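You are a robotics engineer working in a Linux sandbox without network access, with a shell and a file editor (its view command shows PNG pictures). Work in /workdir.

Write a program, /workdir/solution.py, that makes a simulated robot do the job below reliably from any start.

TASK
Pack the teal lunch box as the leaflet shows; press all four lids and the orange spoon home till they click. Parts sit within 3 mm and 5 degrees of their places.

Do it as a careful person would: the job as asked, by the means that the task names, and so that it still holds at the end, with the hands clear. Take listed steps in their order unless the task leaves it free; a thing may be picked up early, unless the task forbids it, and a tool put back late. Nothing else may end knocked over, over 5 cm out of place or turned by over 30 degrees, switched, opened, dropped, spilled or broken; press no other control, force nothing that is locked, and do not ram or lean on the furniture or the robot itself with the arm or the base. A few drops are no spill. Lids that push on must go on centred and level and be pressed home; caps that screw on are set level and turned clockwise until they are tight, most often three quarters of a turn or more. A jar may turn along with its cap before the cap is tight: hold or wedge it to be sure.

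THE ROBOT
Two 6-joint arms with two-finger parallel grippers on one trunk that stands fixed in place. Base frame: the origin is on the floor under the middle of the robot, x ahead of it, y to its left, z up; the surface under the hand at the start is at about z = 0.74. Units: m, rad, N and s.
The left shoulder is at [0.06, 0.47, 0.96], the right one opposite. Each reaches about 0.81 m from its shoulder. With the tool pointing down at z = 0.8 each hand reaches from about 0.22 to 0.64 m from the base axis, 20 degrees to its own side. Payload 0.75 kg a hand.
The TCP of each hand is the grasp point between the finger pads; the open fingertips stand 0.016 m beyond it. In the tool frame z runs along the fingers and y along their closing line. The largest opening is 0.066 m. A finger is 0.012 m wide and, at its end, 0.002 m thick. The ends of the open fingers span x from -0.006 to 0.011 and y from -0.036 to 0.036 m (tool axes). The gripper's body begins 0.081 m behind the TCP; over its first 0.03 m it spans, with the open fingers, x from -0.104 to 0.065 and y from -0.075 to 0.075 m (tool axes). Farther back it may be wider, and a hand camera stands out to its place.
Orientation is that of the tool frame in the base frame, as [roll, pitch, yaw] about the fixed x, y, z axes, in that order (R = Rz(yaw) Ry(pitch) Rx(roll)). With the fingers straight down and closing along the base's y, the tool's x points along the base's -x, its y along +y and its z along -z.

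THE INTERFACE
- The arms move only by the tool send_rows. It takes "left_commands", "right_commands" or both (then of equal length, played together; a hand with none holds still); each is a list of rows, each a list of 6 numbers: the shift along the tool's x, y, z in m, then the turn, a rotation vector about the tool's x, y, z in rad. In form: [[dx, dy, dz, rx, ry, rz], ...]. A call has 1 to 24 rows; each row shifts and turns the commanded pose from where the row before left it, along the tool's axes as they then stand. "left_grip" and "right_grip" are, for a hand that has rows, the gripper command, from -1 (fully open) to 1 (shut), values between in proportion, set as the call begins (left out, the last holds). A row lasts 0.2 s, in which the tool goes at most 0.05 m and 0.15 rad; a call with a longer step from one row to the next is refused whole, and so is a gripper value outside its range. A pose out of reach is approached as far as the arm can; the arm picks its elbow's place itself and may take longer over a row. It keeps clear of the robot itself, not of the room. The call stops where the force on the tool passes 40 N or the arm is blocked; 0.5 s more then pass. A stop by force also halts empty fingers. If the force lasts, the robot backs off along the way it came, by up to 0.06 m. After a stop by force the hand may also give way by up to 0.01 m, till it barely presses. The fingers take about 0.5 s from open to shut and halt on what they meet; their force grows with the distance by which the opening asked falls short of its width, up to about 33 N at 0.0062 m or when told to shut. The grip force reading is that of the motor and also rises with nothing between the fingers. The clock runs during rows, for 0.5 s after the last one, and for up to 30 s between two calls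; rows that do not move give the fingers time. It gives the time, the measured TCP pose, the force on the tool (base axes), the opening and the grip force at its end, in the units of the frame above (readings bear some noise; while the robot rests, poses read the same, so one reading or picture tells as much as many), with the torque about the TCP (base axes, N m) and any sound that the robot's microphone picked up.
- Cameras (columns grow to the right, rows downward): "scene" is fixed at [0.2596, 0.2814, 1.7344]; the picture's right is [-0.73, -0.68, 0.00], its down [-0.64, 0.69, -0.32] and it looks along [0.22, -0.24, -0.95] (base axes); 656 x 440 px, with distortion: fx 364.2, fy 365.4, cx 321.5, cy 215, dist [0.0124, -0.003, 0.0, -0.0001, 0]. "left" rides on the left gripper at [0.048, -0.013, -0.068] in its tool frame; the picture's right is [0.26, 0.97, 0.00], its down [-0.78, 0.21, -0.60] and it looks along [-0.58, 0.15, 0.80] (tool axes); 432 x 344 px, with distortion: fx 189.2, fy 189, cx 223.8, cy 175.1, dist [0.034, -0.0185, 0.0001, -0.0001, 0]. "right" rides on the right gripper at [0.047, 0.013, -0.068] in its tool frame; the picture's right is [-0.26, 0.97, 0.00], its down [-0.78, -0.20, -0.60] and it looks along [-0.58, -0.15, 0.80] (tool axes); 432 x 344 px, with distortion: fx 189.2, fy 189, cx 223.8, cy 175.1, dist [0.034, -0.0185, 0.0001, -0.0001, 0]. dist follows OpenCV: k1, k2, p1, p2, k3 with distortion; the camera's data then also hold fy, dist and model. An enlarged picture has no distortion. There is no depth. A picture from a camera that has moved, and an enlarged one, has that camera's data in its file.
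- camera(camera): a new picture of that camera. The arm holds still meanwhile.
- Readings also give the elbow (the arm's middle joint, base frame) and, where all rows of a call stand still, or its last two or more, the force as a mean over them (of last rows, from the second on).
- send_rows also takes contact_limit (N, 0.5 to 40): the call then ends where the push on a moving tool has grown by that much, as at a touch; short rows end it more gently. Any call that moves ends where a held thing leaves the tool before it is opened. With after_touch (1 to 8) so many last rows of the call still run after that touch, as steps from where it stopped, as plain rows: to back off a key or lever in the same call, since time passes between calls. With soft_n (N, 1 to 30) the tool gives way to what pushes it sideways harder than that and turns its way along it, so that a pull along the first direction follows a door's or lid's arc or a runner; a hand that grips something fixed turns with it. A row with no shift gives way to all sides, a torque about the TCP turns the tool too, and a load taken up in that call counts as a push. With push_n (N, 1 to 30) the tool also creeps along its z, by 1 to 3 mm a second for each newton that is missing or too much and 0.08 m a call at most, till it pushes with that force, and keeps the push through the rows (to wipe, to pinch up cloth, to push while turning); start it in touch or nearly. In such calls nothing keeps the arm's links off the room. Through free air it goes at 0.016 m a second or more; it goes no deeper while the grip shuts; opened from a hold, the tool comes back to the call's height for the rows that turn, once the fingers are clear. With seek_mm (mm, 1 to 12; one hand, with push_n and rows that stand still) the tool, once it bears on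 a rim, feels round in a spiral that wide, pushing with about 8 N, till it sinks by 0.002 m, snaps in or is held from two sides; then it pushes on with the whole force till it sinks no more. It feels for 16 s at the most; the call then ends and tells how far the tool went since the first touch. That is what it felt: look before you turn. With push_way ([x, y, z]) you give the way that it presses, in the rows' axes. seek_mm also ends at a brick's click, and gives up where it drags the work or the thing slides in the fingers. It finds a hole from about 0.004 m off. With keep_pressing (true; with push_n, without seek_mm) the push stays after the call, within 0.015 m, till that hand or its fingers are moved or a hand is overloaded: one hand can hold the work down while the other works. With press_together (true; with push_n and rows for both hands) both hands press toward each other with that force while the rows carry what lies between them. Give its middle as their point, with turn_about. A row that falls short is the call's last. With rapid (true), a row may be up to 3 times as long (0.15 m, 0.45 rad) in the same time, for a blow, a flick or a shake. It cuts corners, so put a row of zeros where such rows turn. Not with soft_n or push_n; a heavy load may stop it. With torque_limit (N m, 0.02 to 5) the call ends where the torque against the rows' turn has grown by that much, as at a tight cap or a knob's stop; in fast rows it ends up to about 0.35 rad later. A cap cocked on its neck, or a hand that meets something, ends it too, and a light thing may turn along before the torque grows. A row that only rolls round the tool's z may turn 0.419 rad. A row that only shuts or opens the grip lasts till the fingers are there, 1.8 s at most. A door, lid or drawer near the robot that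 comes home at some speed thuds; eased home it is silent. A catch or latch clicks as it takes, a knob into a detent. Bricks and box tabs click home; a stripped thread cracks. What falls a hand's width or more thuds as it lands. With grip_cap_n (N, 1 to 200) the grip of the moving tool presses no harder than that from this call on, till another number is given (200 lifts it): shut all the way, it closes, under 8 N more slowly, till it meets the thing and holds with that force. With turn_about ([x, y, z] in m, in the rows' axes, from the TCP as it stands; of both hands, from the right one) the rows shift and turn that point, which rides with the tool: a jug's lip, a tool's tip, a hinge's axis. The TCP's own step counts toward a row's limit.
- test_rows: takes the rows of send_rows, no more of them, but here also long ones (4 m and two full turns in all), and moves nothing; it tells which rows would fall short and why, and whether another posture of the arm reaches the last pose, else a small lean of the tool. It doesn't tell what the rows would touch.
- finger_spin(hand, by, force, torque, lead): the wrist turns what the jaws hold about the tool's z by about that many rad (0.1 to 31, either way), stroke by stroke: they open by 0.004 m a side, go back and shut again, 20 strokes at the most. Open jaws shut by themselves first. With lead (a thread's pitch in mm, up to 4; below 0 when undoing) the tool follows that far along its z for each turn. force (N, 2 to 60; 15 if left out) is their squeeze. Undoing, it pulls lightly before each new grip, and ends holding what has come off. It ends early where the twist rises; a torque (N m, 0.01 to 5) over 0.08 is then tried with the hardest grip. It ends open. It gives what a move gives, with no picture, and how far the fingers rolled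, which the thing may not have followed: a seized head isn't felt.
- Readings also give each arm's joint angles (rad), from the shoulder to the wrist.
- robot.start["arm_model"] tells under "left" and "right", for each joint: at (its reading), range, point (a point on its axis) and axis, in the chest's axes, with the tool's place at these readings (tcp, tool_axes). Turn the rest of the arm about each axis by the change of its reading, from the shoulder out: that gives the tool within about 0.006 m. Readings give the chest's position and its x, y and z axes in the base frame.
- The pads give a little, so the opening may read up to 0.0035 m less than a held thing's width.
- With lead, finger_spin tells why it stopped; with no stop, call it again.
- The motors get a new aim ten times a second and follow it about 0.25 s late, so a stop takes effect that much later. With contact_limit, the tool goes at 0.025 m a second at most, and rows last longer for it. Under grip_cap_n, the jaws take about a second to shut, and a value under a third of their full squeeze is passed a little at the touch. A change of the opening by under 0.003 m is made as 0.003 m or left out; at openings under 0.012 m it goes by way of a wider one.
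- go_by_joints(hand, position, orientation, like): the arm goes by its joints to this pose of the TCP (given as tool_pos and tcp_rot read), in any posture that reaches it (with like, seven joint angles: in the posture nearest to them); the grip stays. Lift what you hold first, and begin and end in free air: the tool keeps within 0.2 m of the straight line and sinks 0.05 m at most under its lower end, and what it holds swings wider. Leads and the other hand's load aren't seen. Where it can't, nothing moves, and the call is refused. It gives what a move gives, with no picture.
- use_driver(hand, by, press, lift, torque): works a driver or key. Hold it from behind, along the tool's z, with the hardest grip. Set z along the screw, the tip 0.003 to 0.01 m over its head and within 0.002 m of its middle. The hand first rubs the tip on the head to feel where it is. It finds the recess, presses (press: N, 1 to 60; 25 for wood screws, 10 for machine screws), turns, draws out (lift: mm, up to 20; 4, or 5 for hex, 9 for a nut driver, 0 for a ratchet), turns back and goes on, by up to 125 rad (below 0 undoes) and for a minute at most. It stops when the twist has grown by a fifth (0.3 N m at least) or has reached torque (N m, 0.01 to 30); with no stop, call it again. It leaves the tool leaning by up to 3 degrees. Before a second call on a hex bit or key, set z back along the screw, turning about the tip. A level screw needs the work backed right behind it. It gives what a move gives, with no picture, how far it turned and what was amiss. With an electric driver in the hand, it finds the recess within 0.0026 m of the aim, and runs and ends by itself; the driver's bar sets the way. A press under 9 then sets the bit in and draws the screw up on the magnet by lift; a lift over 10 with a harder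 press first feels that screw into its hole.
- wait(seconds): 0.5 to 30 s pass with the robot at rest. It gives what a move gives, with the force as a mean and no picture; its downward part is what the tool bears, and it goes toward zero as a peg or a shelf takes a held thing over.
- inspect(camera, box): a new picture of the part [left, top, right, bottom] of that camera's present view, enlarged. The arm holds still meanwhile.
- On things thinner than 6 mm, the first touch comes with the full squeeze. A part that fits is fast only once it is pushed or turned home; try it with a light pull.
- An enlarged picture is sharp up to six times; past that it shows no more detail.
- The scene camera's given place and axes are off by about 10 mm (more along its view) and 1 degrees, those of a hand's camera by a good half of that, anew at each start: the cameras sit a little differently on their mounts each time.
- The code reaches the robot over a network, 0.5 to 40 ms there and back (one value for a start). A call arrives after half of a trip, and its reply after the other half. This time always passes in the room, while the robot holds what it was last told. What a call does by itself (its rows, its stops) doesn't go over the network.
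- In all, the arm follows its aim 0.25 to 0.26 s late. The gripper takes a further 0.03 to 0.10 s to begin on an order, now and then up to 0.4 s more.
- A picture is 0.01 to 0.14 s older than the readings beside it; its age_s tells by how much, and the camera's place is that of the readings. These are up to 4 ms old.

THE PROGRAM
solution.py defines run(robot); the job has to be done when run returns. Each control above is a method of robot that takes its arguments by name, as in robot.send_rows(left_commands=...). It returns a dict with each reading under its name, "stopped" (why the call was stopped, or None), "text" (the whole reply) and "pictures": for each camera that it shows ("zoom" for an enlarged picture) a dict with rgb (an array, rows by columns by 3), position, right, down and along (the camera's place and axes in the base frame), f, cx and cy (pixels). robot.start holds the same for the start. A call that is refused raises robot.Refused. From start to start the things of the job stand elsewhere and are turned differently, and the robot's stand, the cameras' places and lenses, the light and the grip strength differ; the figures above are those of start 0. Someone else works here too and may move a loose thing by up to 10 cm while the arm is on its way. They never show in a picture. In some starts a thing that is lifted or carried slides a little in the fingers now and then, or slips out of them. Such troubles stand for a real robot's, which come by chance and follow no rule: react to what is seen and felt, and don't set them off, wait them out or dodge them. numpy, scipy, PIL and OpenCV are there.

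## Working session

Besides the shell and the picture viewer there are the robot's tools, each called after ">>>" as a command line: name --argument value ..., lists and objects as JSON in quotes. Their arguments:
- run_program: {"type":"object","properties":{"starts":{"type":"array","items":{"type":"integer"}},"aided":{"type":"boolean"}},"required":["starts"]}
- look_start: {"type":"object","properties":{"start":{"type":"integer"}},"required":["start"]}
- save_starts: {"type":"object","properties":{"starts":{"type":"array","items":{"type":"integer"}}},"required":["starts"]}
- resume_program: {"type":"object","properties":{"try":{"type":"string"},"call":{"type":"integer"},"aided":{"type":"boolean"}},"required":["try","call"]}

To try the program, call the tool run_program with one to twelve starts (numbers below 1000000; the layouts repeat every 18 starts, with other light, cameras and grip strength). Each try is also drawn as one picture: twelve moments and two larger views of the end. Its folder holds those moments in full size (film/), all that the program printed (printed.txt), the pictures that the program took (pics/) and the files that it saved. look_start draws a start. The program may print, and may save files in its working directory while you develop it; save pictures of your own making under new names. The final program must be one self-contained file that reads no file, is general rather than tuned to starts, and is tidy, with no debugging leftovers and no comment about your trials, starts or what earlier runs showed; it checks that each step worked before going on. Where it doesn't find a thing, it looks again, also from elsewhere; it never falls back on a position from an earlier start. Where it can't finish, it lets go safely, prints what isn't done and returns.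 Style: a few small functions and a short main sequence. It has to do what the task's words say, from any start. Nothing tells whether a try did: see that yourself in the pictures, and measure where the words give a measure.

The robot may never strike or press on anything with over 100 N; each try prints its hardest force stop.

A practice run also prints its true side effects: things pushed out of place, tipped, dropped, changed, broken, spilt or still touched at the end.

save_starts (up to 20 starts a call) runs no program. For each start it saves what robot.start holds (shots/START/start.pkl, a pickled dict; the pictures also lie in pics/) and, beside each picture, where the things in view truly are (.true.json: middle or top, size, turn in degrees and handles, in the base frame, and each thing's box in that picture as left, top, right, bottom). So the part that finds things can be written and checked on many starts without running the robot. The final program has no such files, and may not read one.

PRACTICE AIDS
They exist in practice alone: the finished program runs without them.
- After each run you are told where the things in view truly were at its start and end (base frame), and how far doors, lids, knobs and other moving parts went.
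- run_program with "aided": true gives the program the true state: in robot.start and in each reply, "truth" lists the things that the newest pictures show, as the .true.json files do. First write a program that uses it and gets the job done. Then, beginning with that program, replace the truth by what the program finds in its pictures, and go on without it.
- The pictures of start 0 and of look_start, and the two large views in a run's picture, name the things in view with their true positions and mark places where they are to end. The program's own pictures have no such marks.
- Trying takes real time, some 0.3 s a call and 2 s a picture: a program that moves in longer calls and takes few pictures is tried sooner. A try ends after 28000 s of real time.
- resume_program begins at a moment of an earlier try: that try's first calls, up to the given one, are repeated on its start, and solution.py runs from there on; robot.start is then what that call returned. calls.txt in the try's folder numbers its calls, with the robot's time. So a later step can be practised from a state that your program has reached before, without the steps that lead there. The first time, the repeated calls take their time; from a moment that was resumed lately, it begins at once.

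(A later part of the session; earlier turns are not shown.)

```bash
cd /workdir && wc -l src/*.py && cat src/10_basics.py src/20_shapes.py
```

```text
  123 src/10_basics.py
  195 src/20_shapes.py
  286 src/30_vision.py
  365 src/40_arm.py
  182 src/50_bench.py
  166 src/60_plan.py
  356 src/70_work.py
   67 src/80_jobs.py
   33 src/90_main.py
 1773 total
"""Packs the teal lunch box as its leaflet shows.

The hand cameras fit the outlines of known shapes to their pictures. This keeps one map of all things and tells where
each hand truly is in it. One hand fetches a part and puts it in while the other one watches.
"""
from collections import namedtuple
from dataclasses import astuple, dataclass, replace
from itertools import combinations, product, takewhile

import cv2
import numpy as np
from scipy.spatial import ConvexHull
from scipy.spatial.transform import Rotation

MM = 0.001
DEG = np.pi / 180
TABLE = 0.74
inv = np.linalg.inv
norm = np.linalg.norm


class Trouble(Exception):
    """A step did not work."""


class BadHold(Trouble):
    """A thing has to be set down and taken anew."""


# ---------------------------------------------------------------- poses

def turn(vector):
    return cv2.Rodrigues(np.array(vector, float))[0]


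def about_x(angle):
    return turn((angle, 0, 0))


def about_y(angle):
    return turn((0, angle, 0))


def about_z(angle):
    return turn((0, 0, angle))


def pose(position=(0, 0, 0), rotation=np.eye(3)):
    matrix = np.eye(4)
    matrix[:3, :3], matrix[:3, 3] = rotation, position
    return matrix


def flat(x, y, z, yaw=0.0):
    return pose((x, y, z), about_z(yaw))


def raised(matrix, height):
    return pose((0, 0, height)) @ matrix


def at(x=0, y=0, z=0, yaw=0, tilt=0):
    """A pose given in mm and degrees."""
    return pose(np.array([x, y, z]) * MM, about_z(yaw * DEG) @ about_y(tilt * DEG))


def about(point, rotation):
    return pose(point - rotation @ point, rotation)


def yaw_of(matrix):
    return np.arctan2(matrix[1, 0] - matrix[0, 1], matrix[0, 0] + matrix[1, 1])


def wrap(angle, period=2 * np.pi):
    return (angle + period / 2) % period - period / 2


def apply(matrix, points):
    return np.asarray(points) @ matrix[:3, :3].T + matrix[:3, 3]


def apply_each(matrices, points):
    return points @ matrices[..., :3, :3].swapaxes(-1, -2) + matrices[..., None, :3, 3]


def offset(a, b):
    """Shift and turn, in the outer axes, that lead from pose a to pose b."""
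    return np.concatenate([b[:3, 3] - a[:3, 3], Rotation.from_matrix(b[:3, :3] @ a[:3, :3].T).as_rotvec()])


def moved(a, step):
    return pose(a[:3, 3] + step[:3], turn(step[3:]) @ a[:3, :3])


def spread(*values):
    """Three lengths in mm and three angles in degrees, in m and rad."""
    return np.array(values, float) * np.repeat([MM, DEG], 3)


def grid(reaches, steps):
    """Points about the origin, so far along each axis and so far apart."""
    axes = [np.arange(-(reach // step), reach // step + 1) * step for reach, step in np.broadcast(reaches, steps)]
    return np.stack(np.meshgrid(*axes), -1).reshape(-1, len(axes))


class Frame:
    """A pose, in the room or in a parent frame."""

    found = True

    def __init__(self, local, parent=None):
        self.local, self.parent = local, parent

    @property
    def pose(self):
        return self.local if self.parent is None else self.parent.pose @ self.local

    def chain(self):
        return [self] + (self.parent.chain() if self.parent else [])

    def attach(self, parent):
        self.local, self.parent = (inv(parent.pose) @ self.pose if parent else self.pose), parent


# ---------------------------------------------------------------- shapes, in mm from the middle of a thing's foot

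class Piece:
    """A convex solid. If it has a colour, its outline is looked for, from the height floor up.

    Within its halo, the edges of other things can't be told from its own.
    """

    def __init__(self, points, colour=None, solid=True, floor=-np.inf, halo=0):
        self.points, self.colour, self.floor, self.halo = np.vstack(points) * MM, colour, floor * MM, halo * MM
        self.middle = (self.points.min(0) + self.points.max(0)) / 2
        self.radius = norm(self.points - self.middle, axis=1).max()
        self.planes = np.unique(ConvexHull(self.points).equations.round(7), axis=0) if solid else None

    def edges(self, spacing):
        """Points along the solid's edges, and across its faces."""
        pairs = {tuple(sorted(pair)) for face in ConvexHull(self.points).simplices for pair in combinations(face, 2)}
        return np.vstack([np.linspace(a, b, int(norm(b - a) / spacing) + 2) for a, b in self.points[list(pairs)]])

    def cut(self, depths):
        """Its part in front of a plane, given how far its points lie before that."""
        front, back = depths > 0, depths <= 0
        share = (depths[front, None] / (depths[front, None] - depths[back]))[..., None]
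        crossings = self.points[front, None] * (1 - share) + self.points[back] * share
        return np.vstack([self.points[front], crossings.reshape(-1, 3)])

    def corners(self, pixels):
        return cv2.convexHull(pixels.astype(np.float32), returnPoints=False)[:, 0]

    def hides(self, eye, points, foreign):
        rays = points - eye
        hidden = norm(np.cross(rays, self.middle - eye), axis=1) < (self.radius + self.halo) * norm(rays, axis=1)
        normals = self.planes[:, :3]
        slope = rays[hidden] @ normals.T + 1e-12
        crossing = -(normals @ eye + self.planes[:, 3] + 0.3 * MM - self.halo * foreign[hidden, None]) / slope
        hidden[hidden] = np.where(slope < 0, crossing, 0).max(1) < np.where(slope > 0, crossing, 1).min(1).clip(max=1)
        return hidden


class Line(Piece):
    """A closed edge, with its colour on the left as seen from above."""

    def __init__(self, points, colour):
        super().__init__(points, colour, solid=False)

    def cut(self, depths):
        ahead, deeper = np.roll(self.points, -1, 0), np.roll(depths, -1)
        crossings = self.points + (ahead - self.points) * (depths / (depths - deeper + 1e-12))[:, None]
        return np.stack([self.points, crossings], 1)[np.c_[depths > 0, depths * deeper < 0]]

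    def corners(self, pixels):
        return np.arange(len(pixels))[::-1]


class Face(Line):
    """The rim of a face, which shows only from the front."""

    def corners(self, pixels):
        return super().corners(pixels)[:None if cv2.contourArea(pixels.astype(np.float32), oriented=True) < 0 else 1]


class Space(Piece):
    """Room to be kept out of, which hides nothing."""

    def hides(self, eye, points, foreign):
        return np.zeros(len(points), bool)


class Body(Frame):
    """A thing. It looks the same after a turn by period degrees; if ends is 2, only details tell one end from the other."""

    def __init__(self, name, pieces, period=360, ends=1):
        super().__init__(np.eye(4))
        self.name, self.pieces, self.period, self.ends, self.found = name, pieces, period * DEG, ends, False
        self.symmetries = np.array([at(yaw=yaw) for yaw in range(0, 360, period)])
        self.points = np.vstack([piece.points for piece in pieces])
        self.radius = norm(self.points[:, :2], axis=1).max()
        self.middle = np.array([0, 0, self.points[:, 2].max() / 2])


def circle(radius, z, x=0, y=0):
    angles = np.arange(48) * np.pi / 24
    return np.c_[x + radius * np.cos(angles), y + radius * np.sin(angles), np.full(48, z)]


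def rounded(length, width, radius, z):
    angles = (np.arange(4)[:, None] + np.linspace(0, 1, 4)).ravel() * np.pi / 2
    centres = np.repeat([(1, 1), (-1, 1), (-1, -1), (1, -1)], 4, axis=0) * (length / 2 - radius, width / 2 - radius)
    return np.c_[centres + radius * np.c_[np.cos(angles), np.sin(angles)], np.full(16, z)]


def slab(length, width, radius, *levels):
    """A rounded block; each level is a height and how far the sides stand in there."""
    return [rounded(length - 2 * inset, width - 2 * inset, max(radius - inset, 0.1), z) for z, inset in levels]


def lathe(*levels):
    return [circle(radius, z) for z, radius in levels]


def block(xs, ys, zs):
    return list(product(xs, ys, zs))


def box_shape():
    pieces = [Piece(slab(228, 158, 5.6, (1, 0), (57.8, 0.2)), "teal", solid=False, floor=15),
              Line(rounded(227.6, 157.6, 5.4, 57.8), "bright"), Line(rounded(222.4, 152.4, 2.8, 57.8)[::-1], "bright"),
              Line(rounded(222.4, 152.4, 2.8, 57.8)[::-1], "lit"), Line(rounded(227.6, 157.6, 5.4, 0.5), "any"), Piece(block((-111, 111), (-76, 76), (0, 4)))]
    for side in (1, -1):
        pieces += [Piece(block([111 * side], (-77, 77), (0, 57.8)) + block([113.8 * side], (-74, 74), (0, 57.8))),
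                   Piece(block((-112, 112), [76 * side], (0, 57.8)) + block((-109, 109), [78.8 * side], (0, 57.8))),
                   Piece(block((107 * side, 111 * side), (8, 17), (4, 50))),
                   Piece(block((17.5 + 16 * side, 26.5 + 16 * side), (-76, -72), (4, 50)))]
    return pieces + [Line(circle(r, z, x, 45), "any") for x in (-70, 0, 70) for r, z in ((23.25, 4.3), (25.06, 8.1))]


def divider_shape(length, ribs=()):
    half = length / 2
    top = [(-half, -1.5, 46), (half, -1.5, 46), (half, 1.5, 46), (-half, 1.5, 46)]
    return ([Piece(block((-half, half), (-1.5, 1.5), (0, 46)), "cream"), Line(top, "bright")]
            + [Piece(block((x - 1, x + 1), (-5.5, -1), (0, 39)), "any") for x in ribs])


def box_lid_shape():
    clips = [block((30 * end, 38 * end), (-50 + 6.3 * side, -50 + 9.3 * side), (9, 17.6)) for end in (1, -1) for side in (1, -1)]
    return [Piece(slab(232, 162, 7.7, (6, 0.5), (6.5, 0), (8.5, 0), (9, 0.5)), "teal", halo=2.5),
            Line(rounded(231.4, 161.4, 7.4, 8.7), "bright"), Line(rounded(231.6, 161.6, 7.5, 6.2), "bright"),
            Piece(slab(222, 152, 4, (0, 2), (2, 0), (6, 0))), Line(rounded(220, 150, 4, 1), "any"),
            Piece(slab(89.7, 16.1, 2.5, (9, 0), (25, 0), (26.4, 0.6), (27, 2)), "cream"),
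            Piece(block((-50.4, -47), (-59, -41), (9, 16.3)), "cream")] + [Piece(clip, "cream") for clip in clips]


def spoon_shape():
    bowl = np.vstack(lathe((0, 4), (1.5, 8.2), (4, 11.7), (7.5, 14.9), (9.3, 16))) * (1.36, 1, 1) + (45.3, 0, 0)
    return [Piece(block((-66.6, 25), (-5.9, 5.9), (0.2, 9.8)), "orange"), Piece(bowl, "orange")]


def pot_shape(colour):
    return [Piece(lathe((0, 21.2), (1.2, 22.4), (39.3, 25), (40, 24.4)), colour)]


def pot_lid_shape(colour):
    return [Piece(lathe((0, 28.5), (10, 28.5), (11, 27.5)), colour)]


def burrito_shape():
    """A roll of rounded square section with flat ends. Only its upper part looks silver; the rest mirrors what is around it."""
    unit, turned = circle(1, 0)[:, [2, 0, 1]], (-1, -1, 1)
    square = np.sign(unit) * np.abs(unit) ** 0.72 * (0, 17.7, 18.2)
    rim = 0.83 * square + (49.7, 0, 18)
    half = np.vstack([square + (39.5, 0, 18), rim, (52.9, 0, 18)])
    silver = np.vstack([radius * unit + (x, 0, 21) for x, radius in ((43, 15), (48, 13), (50, 9))])
    return [Space([half, half * turned], "any"), Face([rim], "any"), Face([rim * turned], "any"), Piece([silver, silver * turned], "foil")]


def ice_shape():
    return [Piece(slab(72, 20, 3, (0, 3), (0.9, 0.9), (3, 0), (42, 0), (44.1, 0.9), (45, 3)), "blue")]


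def mandarin_shape():
    return [Piece(lathe(*zip((0, 2, 6, 12, 18, 25, 31, 35, 37), (12, 18, 22.6, 24.85, 25, 24.2, 21.5, 16, 10))), "orange")]


def tray_shape(width, colour):
    rims = [block((side * width / 2, side * (width / 2 - 6)), (-168, 168), (0, 11)) for side in (1, -1)]
    rims += [block((4 - width / 2, width / 2 - 4), (side * 172, side * 166), (0, 11)) for side in (1, -1)]
    return [Piece(slab(width, 344, 14, (1, 0), (9, 0)), colour, solid=False), Piece(slab(width, 344, 14, (0, 0), (4, 0))), *map(Space, rims)]


def surroundings_shape(width, inward):
    """Around a tray whose y leads away from the robot: the table's edge, the leaflet behind it, and others' things beside it."""
    along = (-inward * (width / 2 + 200), inward * (width / 2 + 300))
    blocks = [block(along, (-400, -205), (0, 3)), block((along[0], -inward * (width / 2 + 40)), (-172, 210), (0, 60))]
    return [Space(corners) for corners in blocks + [block(along, (207 + 20 * k, 400), (0, 60 + 60 * k)) for k in range(4)]]


def finger_section(side, behind):
    """The corners of a finger so far behind its tip, in the tool's axes and with the fingers shut."""
    return block((-1.04 - 0.34 * behind, 8.6 + 0.206 * behind),
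                 (side * (0.1 + 0.088 * behind), side * (1.6 + 0.43 * behind)), [16 - behind])


def finger_shape(side):
    return [Piece(finger_section(side, 0) + finger_section(side, 34), "dark"),
            Piece(block((-15, 18), (side * 1, side * 19), [-16]) + block((-33, 30), (side * 2, side * 28), (-34, -66)))]


def forearm_shape():
    return [Piece(block((-45, 45), (-45, 45), (-40, 340)))]


def palm_shape():
    return [Piece(block((-104, 65), (-75, 75), (-130, -81))), Piece(block((-45, 45), (-45, 45), (-260, -130)))]
```

```bash
cd /workdir && cat src/70_work.py
```

```text
# ---------------------------------------------------------------- moving and looking

VIEWS = ((0.55, 65, 0), (0.42, 72, 25), (0.42, 55, -25), (0.45, 85, 0))  # distance, elevation and bearing


def above(bench, hand, tool, margin, gap):
    """That tool pose over the given one in which hand and load stay gap above all that is within margin of them."""
    depth = Relief(bench.standing(), tool[:3, 3], margin).depth(tool, hand.hull())
    return raised(tool, max(depth + gap, 0))


def travel(bench, hand, goal):
    """Goes to goal over the top of all things."""
    tops = [apply(thing.pose, thing.points)[:, 2].max() for thing in bench.standing() if thing.radius < 0.3]
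    ceiling, hull = max(tops + [TABLE + 0.06]) + 0.032, hand.hull()
    start, end = (raised(tool, max(ceiling - apply(tool, hull)[:, 2].min(), 0)) for tool in (hand.tool.pose, goal))
    hand.go(start, end, goal, speed=FAST)


def snap(eyes, *things):
    """Pictures by these eyes; one that is far from the things takes a close-up of them."""
    points = np.vstack([apply(thing.pose, thing.points) for thing in things])
    return {eye: eye.picture(points if norm(points.mean(0) - eye.tool.pose[:3, 3]) > 0.2 else None) for eye in eyes}


def watch(bench, hand):
    """Takes an empty hand aside, to where its camera has the box in view."""
    goal = hand.view(bench.box.pose[:3, 3] + (0, 0, 0.12), 0.39, 29)
    if not hand.load and norm(offset(hand.tool.pose, goal)[:3]) > 0.04:
        travel(bench, hand, goal)
        if bench.box.found:
            bench.adjust(snap([hand], bench.box), bench.box)


def viewpoints(bench, middle, overhead):
    """Gives one eye after another that has middle in view: the overhead one on demand, then the nearer empty hand from several sides."""
    for hand in bench.hands:
        watch(bench, hand)
    if overhead:
        yield bench.overhead
    hand = min(bench.hands, key=lambda hand: norm(hand.shoulder - middle) + (hand.load is not None))
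    hand.grip(WIDE_OPEN)
    for view in VIEWS:
        travel(bench, hand, hand.view(middle, *view))
        yield hand


def identify(bench, thing, pictures, middle, reach, likely, least):
    """Looks for a thing in one picture: first in the likely places, then anywhere within reach of middle."""
    picture, = pictures.values()
    likely = [place for place in likely if len(bench.vacant(thing, place[None, :3, 3]))]
    if not bench.choose(thing, pictures, likely, STANDING, 0.4):
        bench.choose(thing, pictures, bench.candidates(thing, picture, middle, reach), least=least)
    if thing.found and thing.radius > 0.1:
        bench.adjust(pictures, loose={thing: STANDING if likely else ROUGH})


def seek(bench, things, middle, reach, holders=()):
    """Looks for things around middle from one viewpoint after another. Holders gives likely places, by a thing's name.

    Those that show clearly claim their places first.
    """
    size = min(thing.radius for thing in things)
    for eye in viewpoints(bench, middle, overhead=size > 0.13):
        pictures = {eye: eye.picture(middle + grid((1, 1, 0), 1) * (reach + size / 2))}
        for thing, match in bench.adjust(pictures).items():
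            thing.found &= not (thing in things and match.count > 20 and match.share < 0.4)
        for least, thing in product((0.75, 0.55), things):
            if not thing.found:
                identify(bench, thing, pictures, middle, reach, dict(holders).get(thing.name, ()), least)
        if all(thing.found for thing in things):
            return True
    return False


def find_again(bench, thing):
    """Looks for a thing that is not where the map has it: nearby first, then farther around."""
    thing.attach(None)
    thing.found, middle, yaw = False, thing.pose[:3, 3] * (1, 1, 0) + (0, 0, TABLE), yaw_of(thing.pose)
    if not any(seek(bench, [thing], middle, reach) for reach in (0.13, 0.3)):
        raise Trouble(f"the {thing.name} is not to be found")
    if (thing.ends > 1 or thing in bench.trays) and np.cos(yaw_of(thing.pose) - yaw) < 0:
        thing.local = thing.local @ at(yaw=180)
    if thing not in [bench.box] + bench.trays:
        inside = (np.abs(inv(bench.box.pose) @ thing.pose)[:2, 3] < (0.11, 0.075)).all()
        thing.attach(bench.box if inside else min(bench.trays, key=lambda tray: norm((tray.pose - thing.pose)[:3, 3])))


def take_stock(bench):
    """Looks from above whether all things are where the map has them, and finds those that aren't."""
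    for hand in bench.hands:
        watch(bench, hand)
    for base in [bench.box] + bench.trays:
        pictures = snap([bench.overhead], base)
        matches = bench.adjust(pictures, base) if base.found else {}
        if total(matches, bench.family(base)).share < 0.35:
            find_again(bench, base)
            pictures = snap([bench.overhead], base)
            matches = bench.adjust(pictures, base)
        for thing in bench.family(base)[1:]:
            if thing in matches and matches[thing].count > 25 and matches[thing].share < 0.25 and base in bench.trays:
                place = bench.nudged(thing, pictures[bench.overhead], thing.local)
                thing.found = bench.choose(thing, pictures, [place], STANDING, 0.4) > 0
    for thing in bench.kit:
        if not thing.found:
            find_again(bench, thing)


def require(bench, matches, thing, least):
    """Counts a thing as lost unless it and what it carries have shown in the pictures."""
    if max(matches[thing].share, total(matches, bench.family(thing)).share) < least:
        thing.found = False
        raise Trouble(f"the {thing.name} is not where it was")


# ---------------------------------------------------------------- handling things

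FIRM = 36  # N, the hardest push for a part that clicks


def take(bench, hand, thing, grip, grips, squeeze=200):
    """Grips a thing, after two looks from close by."""
    watch(bench, bench.other(hand))
    hand.grip(WIDE_OPEN)
    travel(bench, hand, above(bench, hand, thing.pose @ grip, 25 * MM, 25 * MM))
    for first in (True, False):
        pictures = snap([hand], thing)
        require(bench, bench.adjust(pictures, thing), thing, 0.4)
        if thing.ends > 1 and bench.choose(thing, pictures, [thing.local, thing.local @ at(yaw=180)], PACKED, lead=10) > 1:
            raise Trouble(f"the {thing.name} lies the other way round")
        gate = above(bench, hand, raised(thing.pose @ grip, 10 * MM), 7 * MM, 6 * MM)
        if first or hand.miss(gate, TIP) > 2 * MM:
            hand.approach(raised(gate, 12 * MM), gate, thing.pose @ grip, TIP, 2 * MM)
    hand.grip(grips.loose if bench.box in thing.chain()[1:] else grips.wide)
    if not hand.lower(TIP, thing.pose @ grip) or hand.miss(thing.pose @ grip, TIP) > 4 * MM:
        raise Trouble(f"the fingers did not get down to the {thing.name}")
    hand.grip(0, squeeze)
    if not hand.holds(grips.width):
        thing.found = False
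        raise Trouble(f"the fingers did not close on the {thing.name} as they should")


def let_go(bench, hand, grips):
    """Opens the fingers a little, and draws them up along their pads till they are clear."""
    held = hand.width
    for more in (4 * MM, 7 * MM):
        if hand.width < held + 2.5 * MM:
            hand.grip(max(grips.loose, held + more))
    hand.load, across = None, hand.tool.pose[:3, 1]
    hand.shift(pose(14 * MM * ((0, 0, 1) - across[2] * across)) @ hand.tool.pose, TIP)
    hand.go(above(bench, hand, hand.tool.pose, 10 * MM, 20 * MM))


def stand_box(bench, jobs):
    """Slides the box by its wall to where both hands reach their places in it, unless it stands there."""
    box, slide = bench.box, choose_stand(bench, jobs)
    if slide:
        hand, grip, grips, stand = slide
        try:
            take(bench, hand, box, grip, grips)
            box.attach(hand.tool)
            hand.go(stand @ inv(box.local))
        finally:
            box.local, box.parent = flat(*box.pose[:2, 3], TABLE, yaw_of(box.pose)), None
            hand.relax()
            let_go(bench, hand, grips)
        find_again(bench, box)


def fetch(bench, job):
    """Takes a thing and lifts it clear."""
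    hand, thing = job.hand, job.thing
    grip, hold = choose_grip(bench, job)
    take(bench, hand, thing, grip, job.grips, job.squeeze)
    job.done = False
    if bench.box not in thing.chain():
        job.origin = thing.parent, thing.local
    miss = apply(inv(hand.tool.pose) @ thing.pose @ grip, TIP) - TIP
    square, tray = thing.pose @ hold @ pose(-miss * (1, 0, 1)), thing.parent
    thing.local, thing.parent, hand.load = pose(miss * (1, 0, 1)) @ inv(hold), hand.tool, thing
    if abs(grip[2, 1] - hold[2, 1]) > 0.05 and tray in bench.trays:
        hand.go(square, speed=SLOW)  # what is taken askew jams in its holder; at full stretch the tray comes along a little
        tray.local = pose((apply(hand.tool.pose, TIP) - apply(square, TIP)) * (1, 1, 0)) @ tray.local
    hand.go(raised(hand.tool.pose, 25 * MM), speed=SLOW)


def check_load(bench, job):
    """Sees how the held thing lies in the fingers and to its host. A host that it covers is taken as it was last seen."""
    hand, thing, base = job.hand, job.thing, job.host.chain()[-1]
    if not hand.holds(job.grips.width):
        raise Trouble(f"the {thing.name} has slipped out")
    pictures = snap([*bench.hands] + [bench.overhead] * job.covers, base, thing)
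    fixed = [base, bench.other(hand), bench.overhead] * job.covers
    matches = bench.adjust(pictures, base, fixed=fixed)
    if matches[thing].share < 0.7 and bench.has_slid(hand, pictures):
        bench.adjust(pictures, base, fixed=fixed)
        raise Trouble(f"the {thing.name} has slid in the fingers")
    if not job.covers or job.misfit()[1] > 18 * MM:
        require(bench, matches, base, 0.25)


def aim(bench, job, tool, step, onward, play):
    """Brings the held thing to a step from its seat, and looks whether it is there."""
    hand = job.hand
    for _ in range(3):
        spot = apply(job.thing.local, job.thing.middle)
        hand.approach(above(bench, hand, raised(tool(step), 12 * MM), 4 * MM, 8 * MM), tool(step), tool(onward), spot, play)
        check_load(bench, job)
        if hand.miss(tool(step), spot) < 1.4 * play:
            break


def insert(bench, job):
    """Brings the held thing to its first gate, and lowers it through the others. Tells whether it has got to its seat."""
    hand, thing, (way_round, rise) = job.hand, job.thing, choose_seat(bench, job)
    far_end = at(yaw=180 * (job.sway > 0 and job.place[:3, 0] @ (job.place[:3, 3] - hand.shoulder) < 0))
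    end = pose((0, 0, rise + (1.5 if job.soft else -1.5) * MM))
    steps = [far_end @ step @ far_end for step in job.gates] + [end]  # the far end first, so that no joint has to turn back

    def tool(step):
        return job.place @ step @ way_round @ inv(thing.local)

    clear = raised(steps[0], (above(bench, hand, tool(steps[0]), 6 * MM, 6 * MM) - tool(steps[0]))[2, 3])
    onward = steps[2] if len(steps) > 2 else raised(end, 4 * MM)
    aim(bench, job, tool, clear, clear if job.soft else onward, 2.5 * MM)
    for _ in range(3 if job.soft else 1):
        aim(bench, job, tool, steps[0], onward, job.play)
        spot, way, free = apply(thing.local, thing.middle), [tool(step) for step in steps[1:]], True
        if job.sway:
            hand.lower(spot, *way[:-3])
            hand.wriggle(spot, way[-3], job.sway * job.place[:3, 1])
        if way:
            free = hand.lower(spot, *way[-2 * (job.sway > 0):])
            check_load(bench, job)
        aside, height, tilt = job.misfit()
        if aside < 1.2 * MM or not free:
            break
    most = (job.drop if job.soft and free else rise) + job.stroke + 4.5 * MM
    return aside < (2.3 * MM if job.soft else job.slack) and height < most and (tilt < 1.1 * DEG or not job.covers)


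def deliver(bench, job):
    """Puts the held thing on its seat, and lets go."""
    hand, thing, job.clicks = job.hand, job.thing, bench.robot.clicks
    watch(bench, bench.other(hand))
    if job.covers:
        require(bench, bench.adjust(snap([bench.other(hand), bench.overhead], job.host), job.host), job.host, 0.4)
    hover = job.place @ (job.gates or [at()])[0] @ choose_seat(bench, job)[0] @ inv(thing.local)
    travel(bench, hand, above(bench, hand, hover, 25 * MM, 32 * MM))
    check_load(bench, job)
    if not insert(bench, job) and not job.clicked():
        raise Trouble(f"the {thing.name} did not go down on to its seat")
    if job.held_home:
        hand.press(FIRM, apply(thing.local, thing.middle))
        if not job.clicked():
            raise Trouble(f"the {thing.name} did not click")
    elif not job.soft:
        hand.relax()
    thing.attach(job.host)
    job.settle(job.stroke * (not job.clicked()))
    let_go(bench, hand, job.grips)


def check_seat(bench, job):
    """Looks where a thing has come to lie; from straight above too, if nothing guides it."""
    thing, base = job.thing, job.host.chain()[-1]
    job.hand.grip(WIDE_OPEN)
    matches = bench.adjust(snap(bench.hands, base), base, {thing: RELEASED})
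    if job.clicked():
        thing.local, job.done = job.seat @ at(yaw=yaw_of(inv(job.seat) @ thing.local) / DEG * (thing.period < np.pi)), True
        return
    require(bench, matches, thing, 0.3)
    if job.soft and job.seated(8 * MM):
        job.settle()
        travel(bench, job.hand, job.hand.view(apply(thing.pose, thing.middle), 0.2, 88))
        bench.adjust(snap([job.hand], base), base, {thing: STANDING})
        job.error = job.misfit()[0]
    if not job.seated(job.slack):
        raise Trouble(f"the {thing.name} does not sit right")
    if not job.stroke:
        job.settle()
        job.done = True


def tamp(bench, job):
    """Presses a thing home with the shut fingertips."""
    hand, thing = job.hand, job.thing
    top = apply(thing.pose, (*apply(job.grips.tools[0, 0], TIP)[:2], thing.points[:, 2].max()))
    goal = pose(top - apply(hand.tool.pose, TIP)) @ hand.tool.pose
    hand.grip(0)
    hand.approach(raised(goal, 22 * MM), raised(goal, 10 * MM), goal, TIP, 1.5 * MM)
    hand.lower(TIP, goal)
    hand.press(FIRM, TIP)
    hand.go(above(bench, hand, hand.tool.pose, 10 * MM, 20 * MM))


def put_back(bench, job):
    """Sets the held thing down where it came from."""
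    host, seat = job.origin
    deliver(bench, replace(job, host=host, seat=seat, gates=(at(z=22),), slack=4.5 * MM, sway=0, stroke=0, held_home=False, covers=False))


def recover(bench, job):
    """After a mishap: frees the hand from what it touches, and finds what has been lost."""
    hand, thing = job.hand, job.thing
    if hand.load and not hand.holds(job.grips.width):
        thing.attach(None)
        hand.load, thing.found = None, False
    if hand.load:
        tilt = min(job.misfit()[2], 8 * DEG) * (job.sway > 0)  # what is wedged askew comes free when its low end is raised
        level = raised(about(thing.pose[:3, 3], job.place[:3, :3] @ thing.pose[:3, :3].T if tilt else np.eye(3)), tilt * thing.radius)
        hand.go(level @ hand.tool.pose, speed=SLOW)
        hand.go(above(bench, hand, raised(hand.tool.pose, 10 * MM), 6 * MM, 10 * MM))
    else:
        hand.grip(max(hand.width + 3 * MM, job.grips.loose))
        hand.go(above(bench, hand, raised(hand.tool.pose, 30 * MM), 10 * MM, 20 * MM))
    lost = not all(other.found for other in bench.kit)
    if hand.load and (lost or job.covers):
        host, seat = job.origin
        travel(bench, hand, raised(pose((host.pose @ seat - thing.pose)[:3, 3]) @ hand.tool.pose, 0.07))
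    if lost:
        take_stock(bench)


def attempt(bench, job, rest, anew):
    """Tries once to get a part on to its seat. If it is still held, it is first set down and taken anew on demand."""
    if job.hand.load and anew:
        put_back(bench, job)
    if not job.hand.load:
        stand_box(bench, [job] + rest)
        fetch(bench, job)
    deliver(bench, job)
    check_seat(bench, job)
    for _ in range(2):
        if not job.done:
            tamp(bench, job)
            check_seat(bench, job)
    if not job.done:
        raise Trouble(f"the {job.thing.name} does not click")


def pack(bench, job, rest):
    """Gets one part on to its seat, in as many attempts as it takes. The rest are the jobs still to come."""
    mishap = None
    for number in range(12):
        try:
            if mishap:
                recover(bench, job)
            attempt(bench, job, rest, anew=isinstance(mishap, BadHold) or number % 4 == 3)
            return
        except Trouble as trouble:
            print(f"{job.thing.name}: {trouble}")
            mishap, job.slack = trouble, job.slack + 0.2 * MM * job.soft
    raise Trouble(f"the {job.thing.name} could not be packed")
```

```bash
cd /workdir && cat src/80_jobs.py src/90_main.py
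```

```text
# ---------------------------------------------------------------- the leaflet

def list_jobs(bench):
    """The parts in the leaflet's order, with their places in the box. Its y leads to the side with the three rings."""
    box, lid, left, right = bench.box, bench.lid, bench.left, bench.right
    rolls = ((0, 0), (5, 1), (-5, 1), (10, 4), (-10, 4), (16, 9), (-16, 9))

    def along(z, *spots):
        return [(x, 0, z, yaw, cost) for x, cost in spots for yaw in (0, 180)]

    def divider(name, shape, seat, spots, gates, sway=0, **symmetry):
        grips = Grips(3, along(30, *spots), (0, 12, 24, 35, 43, 51), rolls)
        return Job(bench.add(name, shape, **symmetry), right, box, seat, grips, gates, play=0.8 * MM, drop=15 * MM, sway=sway)

    jobs = [divider("long divider", divider_shape(221, (3, 9, 35, 41)), at(0, 12.5, 4.3), ((-20, 0), (-55, 0.8), (65, 1)),
                    (at(-2.2, 0, 61, tilt=2), at(-1.8, 0, 56, tilt=2), at(1.2, 0, 49, tilt=2), at(0.8, 0, 39, tilt=2), at(z=29)), 2.2 * MM, ends=2)]
    jobs += [divider("short divider", divider_shape(86), at(x, -32.5, 4.3, 90), ((0, 0), (16, 0.5), (-16, 0.5), (30, 1.5), (-30, 1.5)),
                     (at(2, 0, 56), at(2, 0, 50), at(-1, 0, 50), at(z=40)), period=180) for x in (6, 38)]
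    pots = {colour: bench.add(f"{colour} {filling} pot", pot_shape(colour), 15)
            for colour, filling in (("green", "guacamole"), ("red", "salsa"), ("yellow", "queso"))}
    jobs += [Job(pot, left, box, at(x, 45, 4.3), Grips(48.5, [(0, 0, 25, 0, 0)]), (at(z=12),), drop=4 * MM)
             for pot, x in zip(pots.values(), (-70, 0, 70))]
    jobs += [Job(bench.add(f"{colour} pot lid", pot_lid_shape(colour), 15), left, pot, at(z=32), Grips(57, [(0, 0, 2.5, 0, 0)]),
                 (at(z=24),), play=0.8 * MM, stroke=4 * MM) for colour, pot in pots.items()]
    roll = Grips(36, [(x, 0, 18, 0, abs(x) / 3) for x in (0, -12, 12)])
    jobs += [Job(bench.add("foil burrito", burrito_shape(), 180), left, box, at(-53.2, y, 4.3), roll,
                 (), play=0.7 * MM, slack=7 * MM, drop=40 * MM, squeeze=5, soft=True) for y in (-54.3, -10.8)]
    jobs += [Job(bench.add("blue ice pack", ice_shape(), 180), left, box, at(22, -32.5, 4.3, 90), Grips(20, [(0, 0, 37, 0, 0)]),
                 (at(z=50),), slack=2.3 * MM, drop=10 * MM, soft=True),
             Job(bench.add("mandarin", mandarin_shape(), 15), left, box, at(75.2, -32.5, 4.3), Grips(50, [(0, 0, 14, 0, 0)]),
                 (at(z=56),), slack=2.3 * MM, drop=10 * MM, squeeze=5, soft=True)]
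    return jobs + [Job(lid, right, box, at(z=52), Grips(16, along(12, (0, 0), (15, 1), (-15, 1)), rolls=rolls[:3]),
                       (at(z=9),), play=0.6 * MM, stroke=1 * MM, held_home=True, covers=True),
                   Job(bench.add("orange spoon", spoon_shape()), right, lid, at(21.2, -50, 9),
                       Grips(12, along(3, (-20, 0), (-10, 0.5), (-30, 0.5)), rolls=rolls[:3]), (at(z=13),), play=0.7 * MM, slack=2.2 * MM, stroke=9 * MM, held_home=True)]


def survey(bench, jobs):
    """Finds the box, the board and the tray, and the parts on these."""
    for hand in bench.hands:
        hand.find_mount()
        watch(bench, hand)
        if not hand.mount_known:
            hand.find_mount()
    if not any(seek(bench, [bench.box], bench.box.pose[:3, 3], reach) for reach in (0.16, 0.3)):
        raise Trouble("the box is not to be found")
    for hand, name, width, colour in ((bench.left, "board", 228, "wood"), (bench.right, "tray", 268, "dark")):
        tray, parts = bench.add(name, tray_shape(width, colour), 180), [job.thing for job in jobs if job.hand is hand]
        if not any(seek(bench, [tray], bench.box.pose[:3, 3] - (0.04, 0.28 * hand.sign, 0), reach) for reach in (0.12, 0.2)):
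            raise Trouble(f"the {name} is not to be found")
        tray.local = max((tray.local @ turned for turned in tray.symmetries), key=lambda place: place[0, 1])
        bench.trays.append(tray)
        surroundings = bench.add("surroundings", surroundings_shape(width, -hand.sign))
        surroundings.parent, surroundings.found = tray, True
        holders = {"long divider": [tray.pose @ at(0, 85, 4, yaw) for yaw in (0, 180)],
                   "short divider": [tray.pose @ at(x, 142, 4) for x in (60, -60)]}
        if not any(seek(bench, parts, tray.pose[:3, 3], reach, holders) for reach in (0.18, 0.3)):
            raise Trouble("not found: " + ", ".join(part.name for part in parts if not part.found))
        for one, twin in combinations(parts, 2):
            if one.name == twin.name:
                one.local, twin.local = sorted((one.local, twin.local), key=lambda place: norm(place[:3, 3] - hand.shoulder))
        for part in parts:
            part.attach(tray)
    for hand in bench.hands:
        bench.adjust(snap([hand], bench.box))


# ---------------------------------------------------------------- the whole job

def give_up(bench, jobs):
    """Sets down what is still held: where it came from if that can be done, or else gently where the hand is."""
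    for job in jobs:
        if job.hand.load is job.thing:
            try:
                recover(bench, job)
                if job.hand.load:
                    put_back(bench, job)
            except Trouble:
                hand, hull = job.hand, job.hand.hull()
                clearance = -Relief(bench.standing(), hand.tool.pose[:3, 3], 0).depth(hand.tool.pose, hull)
                hand.lower(TIP, raised(hand.tool.pose, -clearance))
                let_go(bench, hand, job.grips)


def run(robot):
    bench = Bench(robot)
    jobs = list_jobs(bench)
    try:
        survey(bench, jobs)
        for number, job in enumerate(jobs):
            pack(bench, job, jobs[number + 1:])
    except Trouble as trouble:
        print(f"Giving up: {trouble}.")
        give_up(bench, jobs)
    for hand in bench.hands:
        watch(bench, hand)
    undone = [job.thing.name for job in jobs if not job.done or job.error > 3 * MM]
    print("Not done: " + ", ".join(undone) if undone else "The lunch box is packed and closed.")
```

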